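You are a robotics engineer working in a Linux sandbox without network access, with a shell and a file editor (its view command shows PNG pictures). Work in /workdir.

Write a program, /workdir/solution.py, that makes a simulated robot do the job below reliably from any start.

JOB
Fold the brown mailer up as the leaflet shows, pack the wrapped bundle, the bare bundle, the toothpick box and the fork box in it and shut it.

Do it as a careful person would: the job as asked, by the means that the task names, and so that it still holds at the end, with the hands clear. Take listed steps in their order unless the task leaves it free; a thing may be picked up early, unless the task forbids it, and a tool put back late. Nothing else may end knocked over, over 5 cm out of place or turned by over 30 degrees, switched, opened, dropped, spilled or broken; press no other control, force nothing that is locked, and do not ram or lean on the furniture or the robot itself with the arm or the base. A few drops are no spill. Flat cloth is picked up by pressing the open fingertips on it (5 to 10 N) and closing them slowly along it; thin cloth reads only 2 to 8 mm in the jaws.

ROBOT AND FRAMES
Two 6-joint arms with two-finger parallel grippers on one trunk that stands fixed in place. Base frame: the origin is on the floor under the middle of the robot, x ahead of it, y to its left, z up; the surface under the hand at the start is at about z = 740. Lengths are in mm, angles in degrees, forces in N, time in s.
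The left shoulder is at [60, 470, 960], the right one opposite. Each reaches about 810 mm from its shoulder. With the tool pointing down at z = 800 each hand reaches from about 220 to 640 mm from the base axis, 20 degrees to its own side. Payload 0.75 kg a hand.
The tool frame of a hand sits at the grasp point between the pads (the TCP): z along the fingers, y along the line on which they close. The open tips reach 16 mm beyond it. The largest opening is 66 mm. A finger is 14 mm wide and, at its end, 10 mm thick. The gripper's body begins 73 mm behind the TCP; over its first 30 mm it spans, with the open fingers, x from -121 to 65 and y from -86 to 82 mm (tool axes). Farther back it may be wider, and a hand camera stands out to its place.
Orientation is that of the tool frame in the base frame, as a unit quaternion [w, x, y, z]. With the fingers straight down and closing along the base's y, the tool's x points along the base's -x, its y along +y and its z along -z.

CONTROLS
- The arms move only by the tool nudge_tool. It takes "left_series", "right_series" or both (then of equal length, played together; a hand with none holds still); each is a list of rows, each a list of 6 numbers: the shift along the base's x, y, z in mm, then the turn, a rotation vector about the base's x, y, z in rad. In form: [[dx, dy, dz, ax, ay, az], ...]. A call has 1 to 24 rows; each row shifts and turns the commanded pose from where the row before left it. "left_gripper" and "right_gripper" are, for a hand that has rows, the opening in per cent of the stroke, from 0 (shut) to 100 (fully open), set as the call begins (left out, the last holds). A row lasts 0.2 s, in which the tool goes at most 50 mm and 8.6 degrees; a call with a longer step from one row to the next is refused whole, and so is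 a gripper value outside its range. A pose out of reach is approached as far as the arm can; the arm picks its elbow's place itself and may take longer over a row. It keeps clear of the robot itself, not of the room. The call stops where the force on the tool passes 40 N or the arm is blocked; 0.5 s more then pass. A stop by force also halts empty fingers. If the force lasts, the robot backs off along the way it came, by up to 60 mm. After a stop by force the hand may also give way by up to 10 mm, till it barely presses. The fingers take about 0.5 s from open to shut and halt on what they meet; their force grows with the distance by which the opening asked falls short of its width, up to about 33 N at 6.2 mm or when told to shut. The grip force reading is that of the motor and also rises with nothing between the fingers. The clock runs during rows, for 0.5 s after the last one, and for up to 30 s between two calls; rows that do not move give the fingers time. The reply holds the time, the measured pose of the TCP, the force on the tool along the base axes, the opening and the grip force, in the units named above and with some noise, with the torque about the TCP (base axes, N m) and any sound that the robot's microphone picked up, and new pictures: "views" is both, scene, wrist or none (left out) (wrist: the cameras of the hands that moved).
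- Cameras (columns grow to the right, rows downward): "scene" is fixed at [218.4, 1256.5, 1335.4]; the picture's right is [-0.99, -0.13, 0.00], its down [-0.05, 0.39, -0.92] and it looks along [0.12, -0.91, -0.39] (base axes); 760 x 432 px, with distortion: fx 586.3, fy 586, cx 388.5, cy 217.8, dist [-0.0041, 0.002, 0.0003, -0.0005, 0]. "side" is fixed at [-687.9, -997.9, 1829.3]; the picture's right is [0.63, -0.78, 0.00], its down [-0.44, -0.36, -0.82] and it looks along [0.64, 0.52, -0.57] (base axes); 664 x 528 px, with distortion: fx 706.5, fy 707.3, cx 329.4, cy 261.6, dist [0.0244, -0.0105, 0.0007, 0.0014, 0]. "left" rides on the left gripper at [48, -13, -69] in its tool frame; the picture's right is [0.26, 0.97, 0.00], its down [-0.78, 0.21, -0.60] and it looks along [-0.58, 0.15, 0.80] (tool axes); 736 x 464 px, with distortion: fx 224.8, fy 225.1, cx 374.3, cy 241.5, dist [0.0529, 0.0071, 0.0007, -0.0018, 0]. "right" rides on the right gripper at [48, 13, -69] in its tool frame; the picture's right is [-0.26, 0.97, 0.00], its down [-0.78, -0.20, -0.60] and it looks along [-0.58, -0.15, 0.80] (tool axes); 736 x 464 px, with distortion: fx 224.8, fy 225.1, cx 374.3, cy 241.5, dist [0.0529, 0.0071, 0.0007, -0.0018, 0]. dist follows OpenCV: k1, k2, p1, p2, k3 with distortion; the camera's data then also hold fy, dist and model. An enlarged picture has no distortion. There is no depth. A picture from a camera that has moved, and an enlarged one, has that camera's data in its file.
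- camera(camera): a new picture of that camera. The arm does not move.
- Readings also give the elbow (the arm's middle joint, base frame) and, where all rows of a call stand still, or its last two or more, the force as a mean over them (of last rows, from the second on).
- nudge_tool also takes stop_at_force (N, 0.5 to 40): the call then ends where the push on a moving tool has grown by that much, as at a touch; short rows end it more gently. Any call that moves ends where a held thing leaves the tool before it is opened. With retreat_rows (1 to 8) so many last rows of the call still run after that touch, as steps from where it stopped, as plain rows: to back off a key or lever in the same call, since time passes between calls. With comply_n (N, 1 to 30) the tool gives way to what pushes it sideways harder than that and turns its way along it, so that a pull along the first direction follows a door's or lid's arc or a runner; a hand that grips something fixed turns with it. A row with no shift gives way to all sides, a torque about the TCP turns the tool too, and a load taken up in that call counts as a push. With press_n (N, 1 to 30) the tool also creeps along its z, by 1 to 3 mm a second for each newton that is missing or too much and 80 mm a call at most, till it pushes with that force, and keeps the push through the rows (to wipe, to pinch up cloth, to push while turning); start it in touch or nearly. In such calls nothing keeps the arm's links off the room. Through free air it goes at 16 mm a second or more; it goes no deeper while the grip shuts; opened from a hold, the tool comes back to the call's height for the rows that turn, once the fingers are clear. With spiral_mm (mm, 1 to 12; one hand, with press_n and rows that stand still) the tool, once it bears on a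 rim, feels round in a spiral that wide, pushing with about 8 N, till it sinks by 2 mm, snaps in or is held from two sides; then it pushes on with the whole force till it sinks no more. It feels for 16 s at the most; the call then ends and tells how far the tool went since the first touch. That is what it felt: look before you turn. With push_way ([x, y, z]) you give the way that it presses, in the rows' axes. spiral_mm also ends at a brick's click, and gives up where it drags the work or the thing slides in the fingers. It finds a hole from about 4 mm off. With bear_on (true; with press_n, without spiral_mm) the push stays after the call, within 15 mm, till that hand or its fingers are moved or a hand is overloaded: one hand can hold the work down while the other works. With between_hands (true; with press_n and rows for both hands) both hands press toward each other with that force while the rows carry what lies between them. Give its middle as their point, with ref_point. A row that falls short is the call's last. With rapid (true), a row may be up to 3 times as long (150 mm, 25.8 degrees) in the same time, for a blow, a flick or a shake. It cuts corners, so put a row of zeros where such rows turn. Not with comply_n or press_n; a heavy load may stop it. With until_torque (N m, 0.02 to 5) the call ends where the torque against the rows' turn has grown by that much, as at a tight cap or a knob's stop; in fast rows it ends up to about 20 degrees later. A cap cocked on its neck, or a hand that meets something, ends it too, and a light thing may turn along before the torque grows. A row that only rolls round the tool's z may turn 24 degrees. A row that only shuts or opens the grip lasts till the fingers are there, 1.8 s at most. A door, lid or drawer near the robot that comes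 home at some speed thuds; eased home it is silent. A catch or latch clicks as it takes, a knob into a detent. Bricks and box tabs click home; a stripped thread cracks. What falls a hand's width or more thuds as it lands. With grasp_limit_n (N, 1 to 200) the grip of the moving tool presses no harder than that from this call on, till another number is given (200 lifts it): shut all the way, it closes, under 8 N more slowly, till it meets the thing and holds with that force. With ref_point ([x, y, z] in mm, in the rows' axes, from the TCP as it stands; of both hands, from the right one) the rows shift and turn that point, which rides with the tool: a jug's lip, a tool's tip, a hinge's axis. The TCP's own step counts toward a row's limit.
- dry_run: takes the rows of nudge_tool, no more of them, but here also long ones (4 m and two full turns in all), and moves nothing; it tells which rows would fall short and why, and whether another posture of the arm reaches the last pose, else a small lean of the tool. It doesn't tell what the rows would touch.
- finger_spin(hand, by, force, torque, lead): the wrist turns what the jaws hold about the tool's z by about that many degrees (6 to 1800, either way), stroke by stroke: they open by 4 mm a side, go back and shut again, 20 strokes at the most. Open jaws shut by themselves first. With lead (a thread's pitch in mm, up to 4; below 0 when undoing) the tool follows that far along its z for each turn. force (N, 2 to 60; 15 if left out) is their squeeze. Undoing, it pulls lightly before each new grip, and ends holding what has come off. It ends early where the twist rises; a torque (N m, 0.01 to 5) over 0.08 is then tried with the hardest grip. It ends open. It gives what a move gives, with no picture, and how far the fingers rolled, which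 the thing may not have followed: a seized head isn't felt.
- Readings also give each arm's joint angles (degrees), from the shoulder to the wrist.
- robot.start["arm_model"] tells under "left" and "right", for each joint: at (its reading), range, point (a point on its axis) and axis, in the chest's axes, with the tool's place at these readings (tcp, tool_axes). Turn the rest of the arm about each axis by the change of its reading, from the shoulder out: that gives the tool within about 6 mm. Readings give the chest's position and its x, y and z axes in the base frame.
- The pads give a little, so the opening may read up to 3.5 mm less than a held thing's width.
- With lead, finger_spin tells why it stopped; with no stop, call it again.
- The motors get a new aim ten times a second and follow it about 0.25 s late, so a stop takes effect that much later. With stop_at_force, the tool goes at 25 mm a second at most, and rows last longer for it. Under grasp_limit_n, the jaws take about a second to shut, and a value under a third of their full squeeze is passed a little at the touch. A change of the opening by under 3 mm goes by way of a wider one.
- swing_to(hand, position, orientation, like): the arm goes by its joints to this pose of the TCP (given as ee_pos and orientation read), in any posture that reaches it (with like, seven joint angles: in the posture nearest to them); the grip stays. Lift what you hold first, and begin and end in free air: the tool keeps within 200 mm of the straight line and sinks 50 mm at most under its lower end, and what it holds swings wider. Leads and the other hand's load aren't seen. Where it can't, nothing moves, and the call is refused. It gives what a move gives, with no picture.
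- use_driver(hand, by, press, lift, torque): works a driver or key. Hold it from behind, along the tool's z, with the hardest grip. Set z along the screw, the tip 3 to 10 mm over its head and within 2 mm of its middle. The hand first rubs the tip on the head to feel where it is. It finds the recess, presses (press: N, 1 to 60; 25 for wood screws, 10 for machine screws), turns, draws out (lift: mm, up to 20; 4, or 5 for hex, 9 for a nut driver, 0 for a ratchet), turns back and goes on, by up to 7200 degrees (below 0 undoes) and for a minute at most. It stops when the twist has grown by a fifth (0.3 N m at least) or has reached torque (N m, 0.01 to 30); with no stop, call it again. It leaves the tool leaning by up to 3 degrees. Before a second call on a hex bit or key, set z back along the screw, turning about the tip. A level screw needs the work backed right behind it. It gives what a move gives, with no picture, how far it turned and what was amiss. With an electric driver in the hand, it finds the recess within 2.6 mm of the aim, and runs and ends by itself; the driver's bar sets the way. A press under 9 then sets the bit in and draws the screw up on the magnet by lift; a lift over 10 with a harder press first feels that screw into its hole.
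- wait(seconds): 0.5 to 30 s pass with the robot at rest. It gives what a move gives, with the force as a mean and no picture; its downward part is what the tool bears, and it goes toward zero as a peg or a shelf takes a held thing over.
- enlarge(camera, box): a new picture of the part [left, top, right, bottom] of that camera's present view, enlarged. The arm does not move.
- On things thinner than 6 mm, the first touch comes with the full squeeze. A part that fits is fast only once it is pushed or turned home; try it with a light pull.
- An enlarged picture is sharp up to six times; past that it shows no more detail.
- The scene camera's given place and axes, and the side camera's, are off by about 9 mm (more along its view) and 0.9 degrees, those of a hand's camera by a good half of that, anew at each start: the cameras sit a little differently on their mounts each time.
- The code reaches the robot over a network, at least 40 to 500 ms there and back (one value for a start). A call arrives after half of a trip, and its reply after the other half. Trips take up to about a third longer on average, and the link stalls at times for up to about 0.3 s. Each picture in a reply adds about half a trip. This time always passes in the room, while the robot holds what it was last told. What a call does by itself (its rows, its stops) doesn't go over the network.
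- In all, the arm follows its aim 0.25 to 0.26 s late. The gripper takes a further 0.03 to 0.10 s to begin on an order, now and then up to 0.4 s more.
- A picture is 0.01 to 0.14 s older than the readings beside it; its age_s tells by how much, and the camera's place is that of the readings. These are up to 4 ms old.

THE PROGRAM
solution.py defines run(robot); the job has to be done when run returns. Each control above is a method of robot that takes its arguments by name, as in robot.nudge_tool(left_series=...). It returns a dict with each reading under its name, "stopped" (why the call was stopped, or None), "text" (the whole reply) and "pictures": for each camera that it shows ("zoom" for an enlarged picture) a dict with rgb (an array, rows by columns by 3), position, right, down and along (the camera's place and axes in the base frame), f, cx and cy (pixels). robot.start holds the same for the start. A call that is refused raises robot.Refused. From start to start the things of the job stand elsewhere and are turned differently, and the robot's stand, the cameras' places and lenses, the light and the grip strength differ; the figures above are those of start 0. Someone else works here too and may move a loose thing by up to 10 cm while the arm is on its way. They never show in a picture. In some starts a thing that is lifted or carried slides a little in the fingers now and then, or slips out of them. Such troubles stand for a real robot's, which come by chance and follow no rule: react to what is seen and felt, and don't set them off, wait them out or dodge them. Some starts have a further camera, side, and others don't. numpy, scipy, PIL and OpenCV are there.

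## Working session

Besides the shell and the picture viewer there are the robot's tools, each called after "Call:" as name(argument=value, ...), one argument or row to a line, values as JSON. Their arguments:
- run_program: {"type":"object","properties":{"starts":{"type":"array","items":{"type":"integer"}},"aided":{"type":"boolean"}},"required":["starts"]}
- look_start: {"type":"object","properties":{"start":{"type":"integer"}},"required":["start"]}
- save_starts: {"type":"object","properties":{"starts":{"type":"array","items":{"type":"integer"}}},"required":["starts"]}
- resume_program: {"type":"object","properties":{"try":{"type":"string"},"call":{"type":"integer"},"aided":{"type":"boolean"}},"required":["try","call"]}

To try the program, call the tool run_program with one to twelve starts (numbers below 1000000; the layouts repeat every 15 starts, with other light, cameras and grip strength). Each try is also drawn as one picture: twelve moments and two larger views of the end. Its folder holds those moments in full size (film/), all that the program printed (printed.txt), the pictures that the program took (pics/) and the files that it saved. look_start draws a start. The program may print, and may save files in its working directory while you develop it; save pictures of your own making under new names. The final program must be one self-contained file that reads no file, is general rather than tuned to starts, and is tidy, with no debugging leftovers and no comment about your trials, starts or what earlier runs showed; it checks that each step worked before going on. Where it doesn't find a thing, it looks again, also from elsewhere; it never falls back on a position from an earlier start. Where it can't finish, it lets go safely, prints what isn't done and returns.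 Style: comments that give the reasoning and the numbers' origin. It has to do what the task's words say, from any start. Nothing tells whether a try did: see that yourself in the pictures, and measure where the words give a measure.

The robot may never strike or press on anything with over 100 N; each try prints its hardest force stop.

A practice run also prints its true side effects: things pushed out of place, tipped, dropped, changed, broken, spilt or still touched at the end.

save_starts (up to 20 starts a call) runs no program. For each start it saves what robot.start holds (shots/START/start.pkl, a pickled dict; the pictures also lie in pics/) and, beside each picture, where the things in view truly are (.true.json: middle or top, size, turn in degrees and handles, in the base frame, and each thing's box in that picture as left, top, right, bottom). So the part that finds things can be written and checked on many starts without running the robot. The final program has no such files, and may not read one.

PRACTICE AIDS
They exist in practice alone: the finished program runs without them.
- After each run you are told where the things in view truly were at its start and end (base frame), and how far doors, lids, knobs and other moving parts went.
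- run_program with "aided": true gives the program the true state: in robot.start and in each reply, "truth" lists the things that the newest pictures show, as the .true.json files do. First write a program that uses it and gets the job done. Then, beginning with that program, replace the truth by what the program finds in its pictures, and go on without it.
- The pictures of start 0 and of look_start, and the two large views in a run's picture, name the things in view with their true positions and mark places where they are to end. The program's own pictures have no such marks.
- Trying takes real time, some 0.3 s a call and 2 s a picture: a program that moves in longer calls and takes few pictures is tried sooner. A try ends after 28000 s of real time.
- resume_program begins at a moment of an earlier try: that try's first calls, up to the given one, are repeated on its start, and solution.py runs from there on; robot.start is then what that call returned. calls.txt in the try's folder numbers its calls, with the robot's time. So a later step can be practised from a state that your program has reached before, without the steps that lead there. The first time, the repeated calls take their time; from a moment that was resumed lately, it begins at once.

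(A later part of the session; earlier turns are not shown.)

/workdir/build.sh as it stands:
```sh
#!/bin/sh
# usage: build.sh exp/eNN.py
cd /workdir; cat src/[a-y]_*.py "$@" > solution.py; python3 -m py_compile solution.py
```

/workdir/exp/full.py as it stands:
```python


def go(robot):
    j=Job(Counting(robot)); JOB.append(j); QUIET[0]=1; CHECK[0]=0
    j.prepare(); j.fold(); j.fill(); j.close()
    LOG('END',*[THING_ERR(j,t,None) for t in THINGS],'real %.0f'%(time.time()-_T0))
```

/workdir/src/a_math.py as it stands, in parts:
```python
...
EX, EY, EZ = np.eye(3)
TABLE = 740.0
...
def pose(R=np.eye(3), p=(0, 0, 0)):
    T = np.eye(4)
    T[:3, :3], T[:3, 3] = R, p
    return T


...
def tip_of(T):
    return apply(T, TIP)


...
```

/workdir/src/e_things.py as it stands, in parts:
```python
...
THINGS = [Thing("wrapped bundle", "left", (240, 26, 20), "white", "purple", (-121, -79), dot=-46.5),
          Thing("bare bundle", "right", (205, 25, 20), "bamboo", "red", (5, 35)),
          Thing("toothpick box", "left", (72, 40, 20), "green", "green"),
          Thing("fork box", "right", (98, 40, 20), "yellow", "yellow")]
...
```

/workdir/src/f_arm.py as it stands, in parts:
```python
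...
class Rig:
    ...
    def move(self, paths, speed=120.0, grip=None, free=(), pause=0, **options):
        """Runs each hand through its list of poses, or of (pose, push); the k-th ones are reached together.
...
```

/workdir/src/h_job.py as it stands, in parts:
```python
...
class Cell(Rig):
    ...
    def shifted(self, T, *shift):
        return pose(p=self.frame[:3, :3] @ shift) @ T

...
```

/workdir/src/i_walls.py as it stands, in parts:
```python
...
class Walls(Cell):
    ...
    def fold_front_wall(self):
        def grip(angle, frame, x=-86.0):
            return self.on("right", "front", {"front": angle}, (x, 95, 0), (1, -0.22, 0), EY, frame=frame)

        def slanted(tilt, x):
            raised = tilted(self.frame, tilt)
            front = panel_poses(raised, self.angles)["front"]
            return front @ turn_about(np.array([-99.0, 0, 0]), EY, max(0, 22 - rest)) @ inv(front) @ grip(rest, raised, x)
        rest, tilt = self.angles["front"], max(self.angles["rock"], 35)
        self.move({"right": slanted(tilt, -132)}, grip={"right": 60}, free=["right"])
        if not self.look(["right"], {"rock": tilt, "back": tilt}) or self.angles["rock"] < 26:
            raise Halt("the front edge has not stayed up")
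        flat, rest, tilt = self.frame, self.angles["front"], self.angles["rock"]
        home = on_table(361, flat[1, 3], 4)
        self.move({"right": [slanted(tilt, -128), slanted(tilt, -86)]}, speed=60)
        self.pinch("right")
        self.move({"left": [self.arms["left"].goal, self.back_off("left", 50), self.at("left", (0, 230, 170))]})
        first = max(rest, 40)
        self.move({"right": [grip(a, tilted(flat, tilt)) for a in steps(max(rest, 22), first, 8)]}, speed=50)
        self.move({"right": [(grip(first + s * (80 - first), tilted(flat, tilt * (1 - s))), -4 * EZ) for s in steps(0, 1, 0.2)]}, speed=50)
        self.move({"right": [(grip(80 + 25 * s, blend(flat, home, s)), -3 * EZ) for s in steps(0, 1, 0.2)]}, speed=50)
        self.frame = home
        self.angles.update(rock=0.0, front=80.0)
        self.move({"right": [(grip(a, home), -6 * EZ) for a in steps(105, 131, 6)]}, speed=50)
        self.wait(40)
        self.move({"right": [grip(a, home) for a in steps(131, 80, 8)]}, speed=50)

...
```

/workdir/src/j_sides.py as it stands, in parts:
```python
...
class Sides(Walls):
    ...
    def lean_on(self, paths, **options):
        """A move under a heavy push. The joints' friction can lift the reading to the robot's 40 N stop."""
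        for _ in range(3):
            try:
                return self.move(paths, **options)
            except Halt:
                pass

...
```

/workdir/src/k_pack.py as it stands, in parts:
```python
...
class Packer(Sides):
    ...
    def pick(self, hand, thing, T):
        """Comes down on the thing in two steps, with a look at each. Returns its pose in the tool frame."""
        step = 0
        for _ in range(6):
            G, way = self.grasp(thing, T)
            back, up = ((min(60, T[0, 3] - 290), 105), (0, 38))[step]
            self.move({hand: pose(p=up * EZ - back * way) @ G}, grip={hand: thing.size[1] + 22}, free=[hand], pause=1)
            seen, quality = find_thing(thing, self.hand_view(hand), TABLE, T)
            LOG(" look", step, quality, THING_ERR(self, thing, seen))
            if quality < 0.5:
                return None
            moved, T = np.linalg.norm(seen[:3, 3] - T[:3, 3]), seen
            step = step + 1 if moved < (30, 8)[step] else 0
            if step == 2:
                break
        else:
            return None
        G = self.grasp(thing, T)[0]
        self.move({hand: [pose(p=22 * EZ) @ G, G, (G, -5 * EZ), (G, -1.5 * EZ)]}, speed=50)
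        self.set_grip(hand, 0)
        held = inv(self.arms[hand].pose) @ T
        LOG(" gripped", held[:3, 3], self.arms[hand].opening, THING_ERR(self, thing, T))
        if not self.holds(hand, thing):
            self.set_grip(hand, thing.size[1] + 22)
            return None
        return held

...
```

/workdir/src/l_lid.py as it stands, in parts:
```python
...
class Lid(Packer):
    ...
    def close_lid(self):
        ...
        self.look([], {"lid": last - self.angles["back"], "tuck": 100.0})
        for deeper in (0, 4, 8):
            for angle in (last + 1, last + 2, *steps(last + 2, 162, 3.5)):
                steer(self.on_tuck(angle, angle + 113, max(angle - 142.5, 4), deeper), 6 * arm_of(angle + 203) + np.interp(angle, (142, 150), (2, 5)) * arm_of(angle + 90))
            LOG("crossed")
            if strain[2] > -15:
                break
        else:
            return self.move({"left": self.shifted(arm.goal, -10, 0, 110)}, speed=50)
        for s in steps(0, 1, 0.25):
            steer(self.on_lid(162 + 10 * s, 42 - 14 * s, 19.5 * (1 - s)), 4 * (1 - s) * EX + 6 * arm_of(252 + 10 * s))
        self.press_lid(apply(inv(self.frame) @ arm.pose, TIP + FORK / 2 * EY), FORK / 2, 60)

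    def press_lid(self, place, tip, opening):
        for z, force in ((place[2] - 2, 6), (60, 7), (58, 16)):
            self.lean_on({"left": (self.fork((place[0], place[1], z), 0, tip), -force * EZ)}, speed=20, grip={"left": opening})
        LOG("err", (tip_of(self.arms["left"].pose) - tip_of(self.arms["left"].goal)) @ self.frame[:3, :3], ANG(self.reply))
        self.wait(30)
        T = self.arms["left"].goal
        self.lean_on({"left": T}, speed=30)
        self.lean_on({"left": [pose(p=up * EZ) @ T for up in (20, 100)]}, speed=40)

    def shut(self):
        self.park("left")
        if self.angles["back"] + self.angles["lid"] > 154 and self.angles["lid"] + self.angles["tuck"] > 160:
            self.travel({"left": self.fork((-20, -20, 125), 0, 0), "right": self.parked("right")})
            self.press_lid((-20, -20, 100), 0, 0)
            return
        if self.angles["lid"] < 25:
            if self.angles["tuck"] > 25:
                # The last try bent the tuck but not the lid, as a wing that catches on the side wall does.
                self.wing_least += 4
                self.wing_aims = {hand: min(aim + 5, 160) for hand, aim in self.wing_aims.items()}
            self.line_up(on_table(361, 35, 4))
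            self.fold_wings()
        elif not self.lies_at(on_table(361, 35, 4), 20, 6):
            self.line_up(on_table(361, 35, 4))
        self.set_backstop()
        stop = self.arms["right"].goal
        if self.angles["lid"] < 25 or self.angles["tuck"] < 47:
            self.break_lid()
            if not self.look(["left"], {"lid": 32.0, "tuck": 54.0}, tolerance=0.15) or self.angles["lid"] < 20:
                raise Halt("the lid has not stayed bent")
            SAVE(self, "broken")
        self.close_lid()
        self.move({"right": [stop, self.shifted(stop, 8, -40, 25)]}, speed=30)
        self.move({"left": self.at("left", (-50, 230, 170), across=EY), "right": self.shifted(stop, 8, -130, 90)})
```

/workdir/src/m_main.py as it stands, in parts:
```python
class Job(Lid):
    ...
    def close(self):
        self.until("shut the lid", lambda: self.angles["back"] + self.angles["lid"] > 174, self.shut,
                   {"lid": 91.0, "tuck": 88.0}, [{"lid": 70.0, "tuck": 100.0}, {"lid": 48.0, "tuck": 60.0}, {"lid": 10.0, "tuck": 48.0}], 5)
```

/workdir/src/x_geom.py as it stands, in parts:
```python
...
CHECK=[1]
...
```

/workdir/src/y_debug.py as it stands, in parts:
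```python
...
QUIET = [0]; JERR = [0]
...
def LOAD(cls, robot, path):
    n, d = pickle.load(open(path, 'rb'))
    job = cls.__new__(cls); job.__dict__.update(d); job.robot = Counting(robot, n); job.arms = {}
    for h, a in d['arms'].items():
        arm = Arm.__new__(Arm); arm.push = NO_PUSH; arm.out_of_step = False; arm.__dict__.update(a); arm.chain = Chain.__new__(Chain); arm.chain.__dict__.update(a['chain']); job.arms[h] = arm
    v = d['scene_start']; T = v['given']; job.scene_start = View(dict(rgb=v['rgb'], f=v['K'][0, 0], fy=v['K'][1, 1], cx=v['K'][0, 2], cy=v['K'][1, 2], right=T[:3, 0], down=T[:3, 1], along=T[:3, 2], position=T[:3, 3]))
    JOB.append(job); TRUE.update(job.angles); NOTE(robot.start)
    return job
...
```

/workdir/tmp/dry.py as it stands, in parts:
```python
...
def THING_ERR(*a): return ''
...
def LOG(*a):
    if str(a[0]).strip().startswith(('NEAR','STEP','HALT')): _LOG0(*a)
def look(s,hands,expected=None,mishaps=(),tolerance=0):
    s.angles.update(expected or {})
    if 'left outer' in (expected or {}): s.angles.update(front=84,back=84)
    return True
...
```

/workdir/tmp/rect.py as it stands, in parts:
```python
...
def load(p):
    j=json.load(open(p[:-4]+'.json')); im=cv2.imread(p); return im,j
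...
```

```bash
cd /workdir; python3 - <<'E'
s=open('src/i_walls.py').read()
s=s.replace('''self.look(["right"], {"rock": tilt, "back": tilt}) or''','''self.look(["right"], {"rock": tilt, "back": tilt}, tolerance=0.15) or''')
open('src/i_walls.py','w').write(s)
s=open('src/k_pack.py').read()
s=s.replace("if quality < 0.5:","if quality < 0.45:")
open('src/k_pack.py','w').write(s)
s=open('src/l_lid.py').read()
s=s.replace('''            return self.move({"left": self.shifted(arm.goal, -10, 0, 110)}, speed=50)
''','''            return
''')
s=s.replace('''        T = self.arms["left"].goal
        self.lean_on({"left": T}, speed=30)
        self.lean_on({"left": [pose(p=up * EZ) @ T for up in (20, 100)]}, speed=40)
''','''
    def leave_lid(self):
        """Straight up, so that a lid that springs open again cannot catch on the fingers."""
        T = self.arms["left"].goal
        self.lean_on({"left": T}, speed=30)
        self.lean_on({"left": [self.shifted(T, 0, 0, 20), self.shifted(T, -10, 0, 175 - (tip_of(T)[2] - TABLE))]}, speed=40)
''')
s=s.replace('''            self.press_lid((-20, -20, 100), 0, 0)
            return
''','''            self.press_lid((-20, -20, 100), 0, 0)
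            return self.leave_lid()
''')
s=s.replace('''        self.close_lid()
        self.move({"right": [stop''','''        try:
            self.close_lid()
        finally:
            self.leave_lid()
        self.move({"right": [stop''')
open('src/l_lid.py','w').write(s)
E
cat > exp/lid2.py <<'E'


def go(robot):
    t=robot.start['time_s']; best=None
    for p in ('/workdir/runs/082_start320/ck_397.pkl','/workdir/runs/082_start326/ck_399.pkl'):
        d=pickle.load(open(p,'rb'))[1]; e=abs(d['reply']['time_s']-t)
        if best is None or e<best[0]: best=(e,p)
    j=LOAD(Job,robot,best[1]); LOG(best); QUIET[0]=1; CHECK[0]=0
    j.close()
    LOG('END',*[THING_ERR(j,t,None) for t in THINGS],'real %.0f'%(time.time()-_T0))
E
./build.sh exp/lid2.py; grep -n 'CK 397' -B6 runs/082_start320/log.txt | cut -c1-200; grep -n 'CK 399' -B6 runs/082_start326/log.txt | cut -c1-200; sed -n 395,399p runs/082_start320/calls.txt;  sed -n 397,401p runs/082_start326/calls.txt; timeout 500 python3 tmp/dry.py 4 2>&1 | tail -4
```

```text
107-LOOK #368 0.022 [358.7 37.0] 3.9 err [0.5 -1.1] 0.1 Ltop=83/89 Linner=95/90 Rwing=87/87 | 
108-CK 369 real 1836
109-STEP left wing t=1141
110-left wing 138.00 Ltop=88 Linner=91 Lwing=155 back=88 lid=-4
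111-LOOK #391 0.013 [359.6 37.4] 3.9 err [1.4 -0.8] 0.1 back=89/88 Lwing=85/93 Ltop=83/88 Linner=95/91 | Rtop=81 Rinner=98 Lwing=93 lid=-1
112-LOOK #396 0.032 [358.9 37.5] 3.9 err [0.6 -0.7] 0.2 Lwing=94/93 Ltop=83/88 Linner=95/91 | 
113:CK 397 real 2008
106-LOOK #370 0.002 [359.0 36.6] 4.0 err [0.4 0.5] 0.1 Rwing=89/89 | 
107-CK 371 real 1765
108-STEP left wing t=1090
109-left wing 138.00 Lwing=152 back=86 lid=-4 | 359,34,741/3/0
110-LOOK #393 0.001 [360.4 34.6] 4.1 err [2.0 -0.0] 0.1 back=88/86 Lwing=86/91 Rinner=95/99 | Lwing=91 Rtop=80 Rinner=99 lid=-1
111-LOOK #398 0.005 [358.7 34.3] 4.0 err [0.4 -0.1] 0.1 Lwing=92/91 Rinner=95/99 | 
112:CK 399 real 1925
395 1235.9 s camera
396 1236.5 s enlarge
397 1239.8 s nudge_tool
398 1244.6 s nudge_tool
399 1246.3 s nudge_tool
397 1182.2 s camera
398 1182.6 s enlarge
399 1184.7 s nudge_tool
400 1189.3 s nudge_tool
401 1191.0 s nudge_tool
  NEAR fold_wings:fold_wing:55 #485 R cube/tuck 0@11/15
  NEAR shut:set_backstop:87 #495 R d405/table 22@8/9
  NEAR <module>:shut:194 #535 R d405/table 22@0/13
calls 536 time 2034.7999999999977
```

Call:
resume_program(
  try="082_start320",
  call=397,
  aided=true,
)

```text
start 320: the program ran to its end; ended at 1419 s after 58 calls; force stops 0; side effects: none; picture: runs/083_start320/film.png
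truly, at the start (base frame, mm): brown mailer middle [380.0, 41.0, 741.0], turned -90.0 degrees; wrapped bundle middle [555.0, 271.0, 750.0], turned -117.0 degrees; brown mailer inside top [384.0, 41.0, 743.0], turned -90.0 degrees; bare bundle middle [467.0, -269.0, 750.0], turned -78.0 degrees; toothpick box middle [413.0, 426.0, 750.0], turned 31.0 degrees; fork box middle [370.0, -360.0, 750.0], turned -12.0 degrees; brown mailer left outer wall middle [379.0, 207.0, 741.0], turned to 0.0 degrees (shut 90.0, open 0.0); brown mailer left wall top middle [379.0, 239.0, 741.0], turned to 0.0 degrees (shut 90.0, open 0.0); brown mailer left inner wall middle [378.0, 270.0, 741.0], turned to 0.0 degrees (shut 90.0, open 0.0); brown mailer left front ear middle [296.0, 198.0, 741.0], turned to -0.0 degrees (shut 90.0, open 0.0); brown mailer left back ear middle [462.0, 200.0, 741.0], turned to 0.0 degrees (shut 90.0, open 0.0); brown mailer right front ear middle [299.0, -118.0, 741.0], turned to -0.0 degrees (shut 90.0, open 0.0); brown mailer right wall top middle [382.0, -157.0, 741.0], turned to 0.0 degrees (shut 90.0, open 0.0); brown mailer right outer wall middle [382.0, -125.0, 741.0], turned to 0.0 degrees (shut 90.0, open 0.0); brown mailer right inner wall middle [382.0, -188.0, 741.0], turned to 0.0 degrees (shut 90.0, open 0.0); brown mailer front wall middle [297.0, 40.0, 741.0], turned to -0.0 degrees (shut 90.0, open 0.0)
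truly, at the end (base frame, mm): brown mailer middle [356.0, 43.0, 741.0], turned -85.0 degrees; wrapped bundle middle [393.0, 45.0, 753.0], turned -175.0 degrees; brown mailer inside top [360.0, 44.0, 743.0], turned -85.0 degrees; bare bundle middle [354.0, 39.0, 753.0], turned 4.0 degrees; toothpick box middle [367.0, 101.0, 773.0], turned -85.0 degrees; fork box middle [376.0, 1.0, 773.0], turned 95.0 degrees; brown mailer right wall top middle [369.0, -90.0, 799.0], turned to 80.6 degrees (shut 90.0, open 0.0); brown mailer left wall top middle [344.0, 177.0, 799.0], turned to 87.1 degrees (shut 90.0, open 0.0); brown mailer left front ear middle [310.0, 174.0, 771.0], turned to 89.4 degrees (shut 90.0, open 0.0); brown mailer right front ear middle [334.0, -93.0, 771.0], turned to 89.4 degrees (shut 90.0, open 0.0); brown mailer left lid wing middle [345.0, 168.0, 775.0], turned to 91.7 degrees (shut 90.0, open 0.0); brown mailer right lid wing middle [368.0, -82.0, 775.0], turned to 88.9 degrees (shut 90.0, open 0.0); brown mailer right outer wall middle [369.0, -94.0, 770.0], turned to 89.6 degrees (shut 90.0, open 0.0); brown mailer right inner wall middle [368.0, -87.0, 772.0], turned to 98.6 degrees (shut 90.0, open 0.0); brown mailer left outer wall middle [344.0, 180.0, 770.0], turned to 89.5 degrees (shut 90.0, open 0.0); brown mailer left inner wall middle [345.0, 173.0, 771.0], turned to 92.2 degrees (shut 90.0, open 0.0)
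truly, parts that move: brown mailer left outer wall turns from 90 (shut) to 0 (open) degrees: 0 at the start, 0 to 90.3 on the way, 89.5 at the end; brown mailer left wall top turns from 90 (shut) to 0 (open) degrees: 0 at the start, -0.1 to 91.4 on the way, 87.1 at the end; brown mailer left inner wall turns from 90 (shut) to 0 (open) degrees: 0 at the start, 0 to 108.8 on the way, 92.2 at the end; brown mailer left front ear turns from 90 (shut) to 0 (open) degrees: -0 at the start, -0 to 133.1 on the way, 89.4 at the end; brown mailer left back ear turns from 90 (shut) to 0 (open) degrees: 0 at the start, 0 to 135.1 on the way, 89.5 at the end; brown mailer right front ear turns from 90 (shut) to 0 (open) degrees: -0 at the start, -0 to 130.8 on the way, 89.4 at the end; brown mailer right wall top turns from 90 (shut) to 0 (open) degrees: 0 at the start, 0 to 82.7 on the way, 80.6 at the end; brown mailer right outer wall turns from 90 (shut) to 0 (open) degrees: 0 at the start, 0 to 92.3 on the way, 89.6 at the end
```

```bash
cd /workdir; ls -d runs/08[3-9]*; cat runs/083*/log.txt | cut -c1-220
```

```text
runs/083_start320
(9.599999999999909, '/workdir/runs/082_start320/ck_397.pkl')
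STEP shut the lid t=1240
pinch 1.90 tuck=-1 Rtop=81 Rwing=85 Rfront_ear=89 Router=90 front=84 Rinner=98 Lwing=92 Rback_ear=90 back=87 Lfront_ear=89 Lback_ear=89 Louter=90 Ltop=87 Linner=92 | 358,38,742/4/0
tuck bent tuck=72 | 360,39,741/3/0
lid bent Rwing=88 | 361,39,741/4/0
LOOK #418 0.001 [359.9 37.7] 4.1 err [0.5 -1.4] 0.1 lid=32/32 tuck=51/52 Ltop=83/87 | tuck=52 lid=32 Rwing=85 back=91 | 359,41,741/4/0
CK 418 real 1751
 miss [1.3 -0.9 5.2] strain [0.9 3.7] tuck=59 lid=39 Rwing=87 | 360,41,741/5/0
 miss [1.4 -0.8 2.3] strain [1.9 5.3] tuck=60 lid=42
 miss [1.1 -1.6 1.0] strain [2.7 6.0] tuck=63 lid=45 | 361,41,741/5/0
 miss [-0.1 -1.5 -0.9] strain [2.6 5.4] tuck=70 lid=46 Rwing=88 | 361,41,742/5/0
 miss [-0.4 1.2 -3.6] strain [2.3 2.8] tuck=76 | 359,40,741/6/0
 miss [0.5 0.9 -2.8] strain [2.6 0.9] tuck=84 lid=48 | 359,39,742/6/0
 miss [0.1 1.1 -0.0] strain [2.6 0.9] tuck=96 lid=51
 miss [-1.3 1.0 -2.4] strain [1.8 -0.8] tuck=106
LOOK #429 0.003 [360.1 38.0] 6.3 err [0.6 0.5] 0.2 lid=51/51 tuck=106/106 Ltop=83/87 | 
 miss [1.6 0.5 1.7] strain [2.9 0.4] tuck=115 lid=54 | 359,39,741/6/0
 miss [0.7 0.5 0.2] strain [3.4 0.5] tuck=116
 miss [-2.2 0.7 0.8] strain [1.8 1.1] tuck=120
 miss [-3.5 0.1 -0.9] strain [-0.6 0.4] tuck=123 lid=56
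 miss [-3.7 0.0 -1.2] strain [-3.2 -0.4] lid=59
 miss [-2.7 -0.6 -1.2] strain [-5.0 -1.3] tuck=122 lid=62 | 359,40,741/6/0
 miss [-2.3 -1.0 -1.7] strain [-6.6 -2.5] tuck=122 lid=65
 miss [-2.3 -0.8 -2.1] strain [-8.2 -3.9] lid=68
crossed
 miss [-0.8 -4.0 0.8] strain [-8.8 -3.4] tuck=110 lid=72 Rwing=88 | 358,43,741/6/0
 miss [1.8 -5.0 8.3] strain [-7.5 2.4] tuck=94 lid=82
  #440 t=1356.6 L [-39.6 -92.3 64.2] err [8.4 5.7 -10.1] F [4 -7 2] op 42.0 R [62.9 -106.8 3.6] err [0.5 -0.7 -2.9] F [-3 -2 1] STOPPED stopped in row 3 (left hand): the held thing left the tool; the commanded pose is no
 miss [9.6 -4.2 4.4] strain [-0.8 5.5] 
 miss [5.4 -4.2 4.2] strain [2.9 8.4] tuck=93 lid=84
err [-0.2 0.4 -0.7] tuck=88 lid=91
LOOK #455 0.001 [358.4 41.5] 5.1 err [1.5 -0.1] 0.1 lid=89/91 tuck=88/88 Ltop=83/87 | | 356,43,741/5/0
CK 455 real 1898
END true [35  0 13] yaw -175 tilt 0 true [-5 -2 13] yaw 4 tilt 0 true [14 59 33] yaw -85 tilt 0 true [ 14 -42  33] yaw 95 tilt 0 real 1898
```

```bash
cd /workdir; ./build.sh exp/full.py; df -h /workdir | tail -1
```

```text
/dev/vda        252G  3.3G   78G   5% /
```

Call:
run_program(
  starts=[331,332,333,334,335,336,337,338,339,340,341,342],
  aided=true,
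)

```text
start 331: the program ran to its end; ended at 1356 s after 453 calls; force stops 0; side effects: none; picture: runs/084_start331/film.png
truly, at the start (base frame, mm): brown mailer middle [376.0, 35.0, 741.0], turned -90.0 degrees; wrapped bundle middle [386.0, 353.0, 750.0], turned -100.0 degrees; brown mailer inside top [380.0, 35.0, 743.0], turned -90.0 degrees; bare bundle middle [456.0, -250.0, 750.0], turned -67.0 degrees; toothpick box middle [459.0, 463.0, 750.0], turned -8.0 degrees; fork box middle [357.0, -410.0, 750.0], turned -32.0 degrees; brown mailer left front ear middle [294.0, 194.0, 741.0], turned to -0.0 degrees (shut 90.0, open 0.0); brown mailer left outer wall middle [376.0, 201.0, 741.0], turned to 0.0 degrees (shut 90.0, open 0.0); brown mailer right front ear middle [292.0, -123.0, 741.0], turned to -0.0 degrees (shut 90.0, open 0.0); brown mailer right outer wall middle [375.0, -131.0, 741.0], turned to 0.0 degrees (shut 90.0, open 0.0); brown mailer right wall top middle [374.0, -163.0, 741.0], turned to 0.0 degrees (shut 90.0, open 0.0); brown mailer left wall top middle [377.0, 233.0, 741.0], turned to 0.0 degrees (shut 90.0, open 0.0); brown mailer right inner wall middle [374.0, -194.0, 741.0], turned to 0.0 degrees (shut 90.0, open 0.0); brown mailer front wall middle [292.0, 35.0, 741.0], turned to -0.0 degrees (shut 90.0, open 0.0); brown mailer left inner wall middle [377.0, 264.0, 741.0], turned to 0.0 degrees (shut 90.0, open 0.0); brown mailer left back ear middle [459.0, 193.0, 741.0], turned to 0.0 degrees (shut 90.0, open 0.0)
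truly, at the end (base frame, mm): brown mailer middle [356.0, 36.0, 741.0], turned -86.0 degrees; wrapped bundle middle [390.0, 36.0, 753.0], turned -177.0 degrees; brown mailer inside top [360.0, 36.0, 743.0], turned -86.0 degrees; bare bundle middle [356.0, 35.0, 753.0], turned 2.0 degrees; toothpick box middle [367.0, 95.0, 773.0], turned -87.0 degrees; fork box middle [372.0, -8.0, 773.0], turned 94.0 degrees; brown mailer left wall top middle [347.0, 170.0, 799.0], turned to 87.0 degrees (shut 90.0, open 0.0); brown mailer right wall top middle [365.0, -98.0, 799.0], turned to 80.2 degrees (shut 90.0, open 0.0); brown mailer left front ear middle [313.0, 168.0, 771.0], turned to 89.4 degrees (shut 90.0, open 0.0); brown mailer right front ear middle [331.0, -100.0, 771.0], turned to 89.4 degrees (shut 90.0, open 0.0); brown mailer left lid wing middle [348.0, 162.0, 775.0], turned to 88.9 degrees (shut 90.0, open 0.0); brown mailer right lid wing middle [365.0, -90.0, 775.0], turned to 88.9 degrees (shut 90.0, open 0.0); brown mailer left outer wall middle [347.0, 173.0, 770.0], turned to 89.5 degrees (shut 90.0, open 0.0); brown mailer left inner wall middle [348.0, 166.0, 771.0], turned to 92.3 degrees (shut 90.0, open 0.0); brown mailer right inner wall middle [365.0, -94.0, 772.0], turned to 99.0 degrees (shut 90.0, open 0.0); brown mailer right outer wall middle [366.0, -101.0, 770.0], turned to 89.6 degrees (shut 90.0, open 0.0)
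truly, parts that move: brown mailer left front ear turns from 90 (shut) to 0 (open) degrees: -0 at the start, -0 to 130.8 on the way, 89.4 at the end; brown mailer left outer wall turns from 90 (shut) to 0 (open) degrees: 0 at the start, 0 to 89.7 on the way, 89.5 at the end; brown mailer right front ear turns from 90 (shut) to 0 (open) degrees: -0 at the start, -0 to 135.8 on the way, 89.4 at the end; brown mailer right outer wall turns from 90 (shut) to 0 (open) degrees: 0 at the start, 0 to 91.2 on the way, 89.6 at the end; brown mailer right wall top turns from 90 (shut) to 0 (open) degrees: 0 at the start, 0 to 82.3 on the way, 80.2 at the end; brown mailer left wall top turns from 90 (shut) to 0 (open) degrees: 0 at the start, 0 to 91.4 on the way, 87 at the end; brown mailer right inner wall turns from 90 (shut) to 0 (open) degrees: 0 at the start, 0 to 110.7 on the way, 99 at the end; brown mailer front wall turns from 90 (shut) to 0 (open) degrees: -0 at the start, -0 to 131.2 on the way, 83.8 at the end

start 332: the program ran to its end; ended at 1378 s after 481 calls; force stops 0; side effects: none; picture: runs/084_start332/film.png
truly, at the start (base frame, mm): brown mailer middle [400.0, 6.0, 741.0], turned -95.0 degrees; wrapped bundle middle [418.0, 308.0, 750.0], turned -85.0 degrees; brown mailer inside top [404.0, 6.0, 743.0], turned -95.0 degrees; bare bundle middle [540.0, -281.0, 750.0], turned -112.0 degrees; toothpick box middle [492.0, 436.0, 750.0], turned -27.0 degrees; fork box middle [337.0, -374.0, 750.0], turned -33.0 degrees; brown mailer left front ear middle [330.0, 171.0, 741.0], turned to -0.0 degrees (shut 90.0, open 0.0); brown mailer left wall top middle [416.0, 204.0, 741.0], turned to 0.0 degrees (shut 90.0, open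 0.0); brown mailer left outer wall middle [413.0, 172.0, 741.0], turned to 0.0 degrees (shut 90.0, open 0.0); brown mailer left inner wall middle [418.0, 235.0, 741.0], turned to 0.0 degrees (shut 90.0, open 0.0); brown mailer right front ear middle [304.0, -144.0, 741.0], turned to -0.0 degrees (shut 90.0, open 0.0); brown mailer front wall middle [316.0, 13.0, 741.0], turned to -0.0 degrees (shut 90.0, open 0.0); brown mailer left back ear middle [495.0, 157.0, 741.0], turned to 0.0 degrees (shut 90.0, open 0.0); brown mailer right outer wall middle [386.0, -159.0, 741.0], turned to 0.0 degrees (shut 90.0, open 0.0); brown mailer right wall top middle [383.0, -191.0, 741.0], turned to 0.0 degrees (shut 90.0, open 0.0); brown mailer right inner wall middle [381.0, -222.0, 741.0], turned to 0.0 degrees (shut 90.0, open 0.0)
truly, at the end (base frame, mm): brown mailer middle [353.0, 40.0, 741.0], turned -87.0 degrees; wrapped bundle middle [394.0, 40.0, 753.0], turned -177.0 degrees; brown mailer inside top [357.0, 40.0, 743.0], turned -87.0 degrees; bare bundle middle [351.0, 33.0, 753.0], turned 2.0 degrees; toothpick box middle [357.0, 102.0, 773.0], turned -88.0 degrees; fork box middle [374.0, -2.0, 773.0], turned 92.0 degrees; brown mailer right wall top middle [360.0, -94.0, 799.0], turned to 81.0 degrees (shut 90.0, open 0.0); brown mailer left wall top middle [347.0, 174.0, 799.0], turned to 87.1 degrees (shut 90.0, open 0.0); brown mailer right front ear middle [326.0, -96.0, 771.0], turned to 89.4 degrees (shut 90.0, open 0.0); brown mailer left front ear middle [313.0, 172.0, 771.0], turned to 89.4 degrees (shut 90.0, open 0.0); brown mailer right lid wing middle [360.0, -86.0, 775.0], turned to 91.8 degrees (shut 90.0, open 0.0); brown mailer left lid wing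 middle [347.0, 165.0, 775.0], turned to 90.6 degrees (shut 90.0, open 0.0); brown mailer right inner wall middle [360.0, -91.0, 772.0], turned to 98.2 degrees (shut 90.0, open 0.0); brown mailer right outer wall middle [360.0, -98.0, 770.0], turned to 89.6 degrees (shut 90.0, open 0.0); brown mailer left outer wall middle [347.0, 177.0, 770.0], turned to 89.5 degrees (shut 90.0, open 0.0); brown mailer left inner wall middle [347.0, 170.0, 771.0], turned to 92.2 degrees (shut 90.0, open 0.0)
truly, parts that move: brown mailer left front ear turns from 90 (shut) to 0 (open) degrees: -0 at the start, -0 to 130 on the way, 89.4 at the end; brown mailer left wall top turns from 90 (shut) to 0 (open) degrees: 0 at the start, 0 to 92.6 on the way, 87.1 at the end; brown mailer left outer wall turns from 90 (shut) to 0 (open) degrees: 0 at the start, 0 to 89.8 on the way, 89.5 at the end; brown mailer left inner wall turns from 90 (shut) to 0 (open) degrees: 0 at the start, 0 to 109.2 on the way, 92.2 at the end; brown mailer right front ear turns from 90 (shut) to 0 (open) degrees: -0 at the start, -0 to 136 on the way, 89.4 at the end; brown mailer front wall turns from 90 (shut) to 0 (open) degrees: -0 at the start, -0 to 130.5 on the way, 84 at the end; brown mailer left back ear turns from 90 (shut) to 0 (open) degrees: 0 at the start, -0.6 to 133.8 on the way, 89.5 at the end; brown mailer right outer wall turns from 90 (shut) to 0 (open) degrees: 0 at the start, 0 to 90.9 on the way, 89.6 at the end

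start 333: the program ran to its end; ended at 1346 s after 454 calls; force stops 0; side effects: none; picture: runs/084_start333/film.png
truly, at the start (base frame, mm): brown mailer middle [370.0, 8.0, 741.0], turned -104.0 degrees; wrapped bundle middle [516.0, 339.0, 750.0], turned -77.0 degrees; brown mailer inside top [374.0, 7.0, 743.0], turned -104.0 degrees; bare bundle middle [422.0, -272.0, 750.0], turned -75.0 degrees; toothpick box middle [324.0, 351.0, 750.0], turned -23.0 degrees; fork box middle [344.0, -398.0, 750.0], turned -14.0 degrees; brown mailer right outer wall middle [331.0, -153.0, 741.0], turned to 0.0 degrees (shut 90.0, open 0.0); brown mailer right wall top middle [323.0, -184.0, 741.0], turned to 0.0 degrees (shut 90.0, open 0.0); brown mailer right front ear middle [252.0, -126.0, 741.0], turned to -0.0 degrees (shut 90.0, open 0.0); brown mailer right inner wall middle [316.0, -215.0, 741.0], turned to 0.0 degrees (shut 90.0, open 0.0); brown mailer right back ear middle [413.0, -165.0, 741.0], turned to 0.0 degrees (shut 90.0, open 0.0); brown mailer left front ear middle [327.0, 181.0, 741.0], turned to -0.0 degrees (shut 90.0, open 0.0); brown mailer left outer wall middle [409.0, 169.0, 741.0], turned to 0.0 degrees (shut 90.0, open 0.0); brown mailer front wall middle [289.0, 28.0, 741.0], turned to -0.0 degrees (shut 90.0, open 0.0); brown mailer back wall middle [452.0, -12.0, 741.0], turned to -0.0 degrees (shut 90.0, open 0.0); brown mailer right lid wing middle [498.0, -174.0, 741.0], turned to 0.0 degrees (shut 90.0, open 0.0)
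truly, at the end (base frame, mm): brown mailer middle [350.0, 41.0, 741.0], turned -85.0 degrees; wrapped bundle middle [388.0, 44.0, 753.0], turned -176.0 degrees; brown mailer inside top [354.0, 41.0, 743.0], turned -85.0 degrees; bare bundle middle [348.0, 39.0, 753.0], turned 4.0 degrees; toothpick box middle [360.0, 102.0, 773.0], turned -86.0 degrees; fork box middle [369.0, 1.0, 773.0], turned 94.0 degrees; brown mailer left wall top middle [337.0, 174.0, 799.0], turned to 88.7 degrees (shut 90.0, open 0.0); brown mailer right wall top middle [362.0, -93.0, 799.0], turned to 81.2 degrees (shut 90.0, open 0.0); brown mailer left front ear middle [303.0, 171.0, 771.0], turned to 89.4 degrees (shut 90.0, open 0.0); brown mailer right front ear middle [328.0, -96.0, 771.0], turned to 89.4 degrees (shut 90.0, open 0.0); brown mailer left lid wing middle [338.0, 167.0, 775.0], turned to 88.9 degrees (shut 90.0, open 0.0); brown mailer left outer wall middle [337.0, 178.0, 770.0], turned to 89.5 degrees (shut 90.0, open 0.0); brown mailer left inner wall middle [338.0, 170.0, 771.0], turned to 90.6 degrees (shut 90.0, open 0.0); brown mailer right lid wing middle [361.0, -85.0, 775.0], turned to 89.9 degrees (shut 90.0, open 0.0); brown mailer right outer wall middle [362.0, -96.0, 770.0], turned to 89.6 degrees (shut 90.0, open 0.0); brown mailer right inner wall middle [361.0, -89.0, 772.0], turned to 98.0 degrees (shut 90.0, open 0.0)
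truly, parts that move: brown mailer right outer wall turns from 90 (shut) to 0 (open) degrees: 0 at the start, 0 to 90.4 on the way, 89.6 at the end; brown mailer right wall top turns from 90 (shut) to 0 (open) degrees: 0 at the start, -0.1 to 82.9 on the way, 81.2 at the end; brown mailer right front ear turns from 90 (shut) to 0 (open) degrees: -0 at the start, -0 to 132.4 on the way, 89.4 at the end; brown mailer right inner wall turns from 90 (shut) to 0 (open) degrees: 0 at the start, 0 to 110.5 on the way, 98 at the end; brown mailer right back ear turns from 90 (shut) to 0 (open) degrees: 0 at the start, -0.1 to 135.7 on the way, 89.5 at the end; brown mailer left front ear turns from 90 (shut) to 0 (open) degrees: -0 at the start, -0 to 128 on the way, 89.4 at the end; brown mailer left outer wall turns from 90 (shut) to 0 (open) degrees: 0 at the start, 0 to 90.4 on the way, 89.5 at the end; brown mailer front wall turns from 90 (shut) to 0 (open) degrees: -0 at the start, -0 to 130.5 on the way, 84 at the end

start 334: the program ran to its end; ended at 1356 s after 481 calls; force stops 0; side effects: none; picture: runs/084_start334/film.png
truly, at the start (base frame, mm): brown mailer middle [379.0, 57.0, 741.0], turned -99.0 degrees; wrapped bundle middle [453.0, 365.0, 750.0], turned -85.0 degrees; brown mailer inside top [383.0, 56.0, 743.0], turned -99.0 degrees; bare bundle middle [526.0, -305.0, 750.0], turned -96.0 degrees; toothpick box middle [355.0, 471.0, 750.0], turned -35.0 degrees; fork box middle [414.0, -402.0, 750.0], turned -6.0 degrees; brown mailer front wall middle [296.0, 70.0, 741.0], turned to -0.0 degrees (shut 90.0, open 0.0); brown mailer left front ear middle [323.0, 226.0, 741.0], turned to -0.0 degrees (shut 90.0,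 open 0.0); brown mailer left outer wall middle [406.0, 221.0, 741.0], turned to 0.0 degrees (shut 90.0, open 0.0); brown mailer right front ear middle [272.0, -86.0, 741.0], turned to -0.0 degrees (shut 90.0, open 0.0); brown mailer left wall top middle [411.0, 252.0, 741.0], turned to 0.0 degrees (shut 90.0, open 0.0); brown mailer right outer wall middle [352.0, -107.0, 741.0], turned to 0.0 degrees (shut 90.0, open 0.0); brown mailer right wall top middle [347.0, -138.0, 741.0], turned to 0.0 degrees (shut 90.0, open 0.0); brown mailer right inner wall middle [342.0, -169.0, 741.0], turned to 0.0 degrees (shut 90.0, open 0.0); brown mailer left inner wall middle [416.0, 283.0, 741.0], turned to 0.0 degrees (shut 90.0, open 0.0); brown mailer back wall middle [462.0, 43.0, 741.0], turned to -0.0 degrees (shut 90.0, open 0.0)
truly, at the end (base frame, mm): brown mailer middle [355.0, 37.0, 741.0], turned -86.0 degrees; wrapped bundle middle [395.0, 38.0, 753.0], turned -176.0 degrees; brown mailer inside top [359.0, 37.0, 743.0], turned -86.0 degrees; bare bundle middle [353.0, 34.0, 753.0], turned 4.0 degrees; toothpick box middle [367.0, 97.0, 773.0], turned -86.0 degrees; fork box middle [371.0, -7.0, 773.0], turned 95.0 degrees; brown mailer left wall top middle [345.0, 171.0, 799.0], turned to 87.9 degrees (shut 90.0, open 0.0); brown mailer right wall top middle [365.0, -97.0, 799.0], turned to 80.8 degrees (shut 90.0, open 0.0); brown mailer left front ear middle [311.0, 168.0, 771.0], turned to 89.4 degrees (shut 90.0, open 0.0); brown mailer right front ear middle [331.0, -99.0, 771.0], turned to 89.4 degrees (shut 90.0, open 0.0); brown mailer left lid wing middle [348.0, 163.0, 775.0], turned to 89.5 degrees (shut 90.0, open 0.0); brown mailer left outer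 wall middle [344.0, 174.0, 770.0], turned to 89.5 degrees (shut 90.0, open 0.0); brown mailer left inner wall middle [345.0, 167.0, 771.0], turned to 91.4 degrees (shut 90.0, open 0.0); brown mailer right lid wing middle [366.0, -87.0, 775.0], turned to 95.0 degrees (shut 90.0, open 0.0); brown mailer right inner wall middle [365.0, -93.0, 772.0], turned to 98.4 degrees (shut 90.0, open 0.0); brown mailer right outer wall middle [365.0, -100.0, 770.0], turned to 89.6 degrees (shut 90.0, open 0.0)
truly, parts that move: brown mailer front wall turns from 90 (shut) to 0 (open) degrees: -0 at the start, -0 to 130.7 on the way, 84 at the end; brown mailer left front ear turns from 90 (shut) to 0 (open) degrees: -0 at the start, -0 to 128.4 on the way, 89.4 at the end; brown mailer left outer wall turns from 90 (shut) to 0 (open) degrees: 0 at the start, 0 to 90 on the way, 89.5 at the end; brown mailer right front ear turns from 90 (shut) to 0 (open) degrees: -0 at the start, -0 to 133.3 on the way, 89.4 at the end; brown mailer left wall top turns from 90 (shut) to 0 (open) degrees: 0 at the start, 0 to 92.7 on the way, 87.9 at the end; brown mailer right outer wall turns from 90 (shut) to 0 (open) degrees: 0 at the start, 0 to 90.3 on the way, 89.6 at the end; brown mailer right wall top turns from 90 (shut) to 0 (open) degrees: 0 at the start, 0 to 83.1 on the way, 80.8 at the end; brown mailer right inner wall turns from 90 (shut) to 0 (open) degrees: 0 at the start, 0 to 112.2 on the way, 98.4 at the end

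start 335: the program ran to its end; ended at 1451 s after 481 calls; force stops 0; side effects: none; picture: runs/084_start335/film.png
truly, at the start (base frame, mm): brown mailer middle [380.0, 41.0, 741.0], turned -90.0 degrees; wrapped bundle middle [555.0, 271.0, 750.0], turned -117.0 degrees; brown mailer inside top [384.0, 41.0, 743.0], turned -90.0 degrees; bare bundle middle [467.0, -269.0, 750.0], turned -78.0 degrees; toothpick box middle [413.0, 426.0, 750.0], turned 31.0 degrees; fork box middle [370.0, -360.0, 750.0], turned -12.0 degrees; brown mailer left front ear middle [296.0, 198.0, 741.0], turned to -0.0 degrees (shut 90.0, open 0.0); brown mailer left outer wall middle [379.0, 207.0, 741.0], turned to 0.0 degrees (shut 90.0, open 0.0); brown mailer front wall middle [297.0, 40.0, 741.0], turned to -0.0 degrees (shut 90.0, open 0.0); brown mailer left wall top middle [379.0, 239.0, 741.0], turned to 0.0 degrees (shut 90.0, open 0.0); brown mailer left inner wall middle [378.0, 270.0, 741.0], turned to 0.0 degrees (shut 90.0, open 0.0); brown mailer left back ear middle [462.0, 200.0, 741.0], turned to 0.0 degrees (shut 90.0, open 0.0); brown mailer right front ear middle [299.0, -118.0, 741.0], turned to -0.0 degrees (shut 90.0, open 0.0); brown mailer back wall middle [465.0, 41.0, 741.0], turned to -0.0 degrees (shut 90.0, open 0.0); brown mailer right outer wall middle [382.0, -125.0, 741.0], turned to 0.0 degrees (shut 90.0, open 0.0); brown mailer right wall top middle [382.0, -157.0, 741.0], turned to 0.0 degrees (shut 90.0, open 0.0)
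truly, at the end (base frame, mm): brown mailer middle [351.0, 41.0, 741.0], turned -86.0 degrees; wrapped bundle middle [391.0, 42.0, 753.0], turned -176.0 degrees; brown mailer inside top [355.0, 41.0, 743.0], turned -86.0 degrees; bare bundle middle [349.0, 36.0, 753.0], turned 3.0 degrees; toothpick box middle [367.0, 100.0, 773.0], turned -87.0 degrees; fork box middle [371.0, -2.0, 773.0], turned 94.0 degrees; brown mailer right wall top middle [361.0, -93.0, 799.0], turned to 81.0 degrees (shut 90.0, open 0.0); brown mailer left wall top middle [341.0, 175.0, 799.0], turned to 87.3 degrees (shut 90.0, open 0.0); brown mailer left front ear middle [307.0, 172.0, 771.0], turned to 89.4 degrees (shut 90.0, open 0.0); brown mailer right front ear middle [327.0, -95.0, 771.0], turned to 89.4 degrees (shut 90.0, open 0.0); brown mailer left lid wing middle [342.0, 167.0, 775.0], turned to 88.9 degrees (shut 90.0, open 0.0); brown mailer right lid wing middle [361.0, -85.0, 775.0], turned to 88.9 degrees (shut 90.0, open 0.0); brown mailer left outer wall middle [341.0, 178.0, 770.0], turned to 89.5 degrees (shut 90.0, open 0.0); brown mailer right outer wall middle [362.0, -96.0, 770.0], turned to 89.6 degrees (shut 90.0, open 0.0); brown mailer right inner wall middle [361.0, -89.0, 772.0], turned to 98.2 degrees (shut 90.0, open 0.0); brown mailer left inner wall middle [342.0, 171.0, 771.0], turned to 92.0 degrees (shut 90.0, open 0.0)
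truly, parts that move: brown mailer left front ear turns from 90 (shut) to 0 (open) degrees: -0 at the start, -0 to 128.6 on the way, 89.4 at the end; brown mailer left outer wall turns from 90 (shut) to 0 (open) degrees: 0 at the start, 0 to 90.3 on the way, 89.5 at the end; brown mailer front wall turns from 90 (shut) to 0 (open) degrees: -0 at the start, -0 to 130.8 on the way, 83.8 at the end; brown mailer left wall top turns from 90 (shut) to 0 (open) degrees: 0 at the start, 0 to 91.5 on the way, 87.3 at the end; brown mailer left inner wall turns from 90 (shut) to 0 (open) degrees: 0 at the start, 0 to 107.4 on the way, 92 at the end; brown mailer left back ear turns from 90 (shut) to 0 (open) degrees: 0 at the start, 0 to 136.3 on the way, 89.4 at the end; brown mailer right front ear turns from 90 (shut) to 0 (open) degrees: -0 at the start, -0 to 131.1 on the way, 89.4 at the end; brown mailer back wall turns from 90 (shut) to 0 (open) degrees: -0 at the start, -0 to 91.4 on the way, 91.3 at the end

start 336: the program ran to its end; ended at 1388 s after 477 calls; force stops 0; side effects: none; picture: runs/084_start336/film.png
truly, at the start (base frame, mm): brown mailer middle [370.0, -15.0, 741.0], turned -79.0 degrees; wrapped bundle middle [433.0, 307.0, 750.0], turned -77.0 degrees; brown mailer inside top [374.0, -14.0, 743.0], turned -79.0 degrees; bare bundle middle [471.0, -327.0, 750.0], turned -90.0 degrees; toothpick box middle [322.0, 421.0, 750.0], turned 29.0 degrees; fork box middle [468.0, -399.0, 750.0], turned -18.0 degrees; brown mailer right outer wall middle [403.0, -178.0, 741.0], turned to 0.0 degrees (shut 90.0, open 0.0); brown mailer right wall top middle [409.0, -209.0, 741.0], turned to 0.0 degrees (shut 90.0, open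 0.0); brown mailer right front ear middle [321.0, -187.0, 741.0], turned to -0.0 degrees (shut 90.0, open 0.0); brown mailer right inner wall middle [416.0, -240.0, 741.0], turned to 0.0 degrees (shut 90.0, open 0.0); brown mailer left outer wall middle [337.0, 148.0, 741.0], turned to 0.0 degrees (shut 90.0, open 0.0); brown mailer left wall top middle [331.0, 179.0, 741.0], turned to 0.0 degrees (shut 90.0, open 0.0); brown mailer right back ear middle [483.0, -154.0, 741.0], turned to 0.0 degrees (shut 90.0, open 0.0); brown mailer left front ear middle [258.0, 124.0, 741.0], turned to -0.0 degrees (shut 90.0, open 0.0); brown mailer left back ear middle [420.0, 156.0, 741.0], turned to 0.0 degrees (shut 90.0, open 0.0); brown mailer left inner wall middle [325.0, 209.0, 741.0], turned to 0.0 degrees (shut 90.0, open 0.0)
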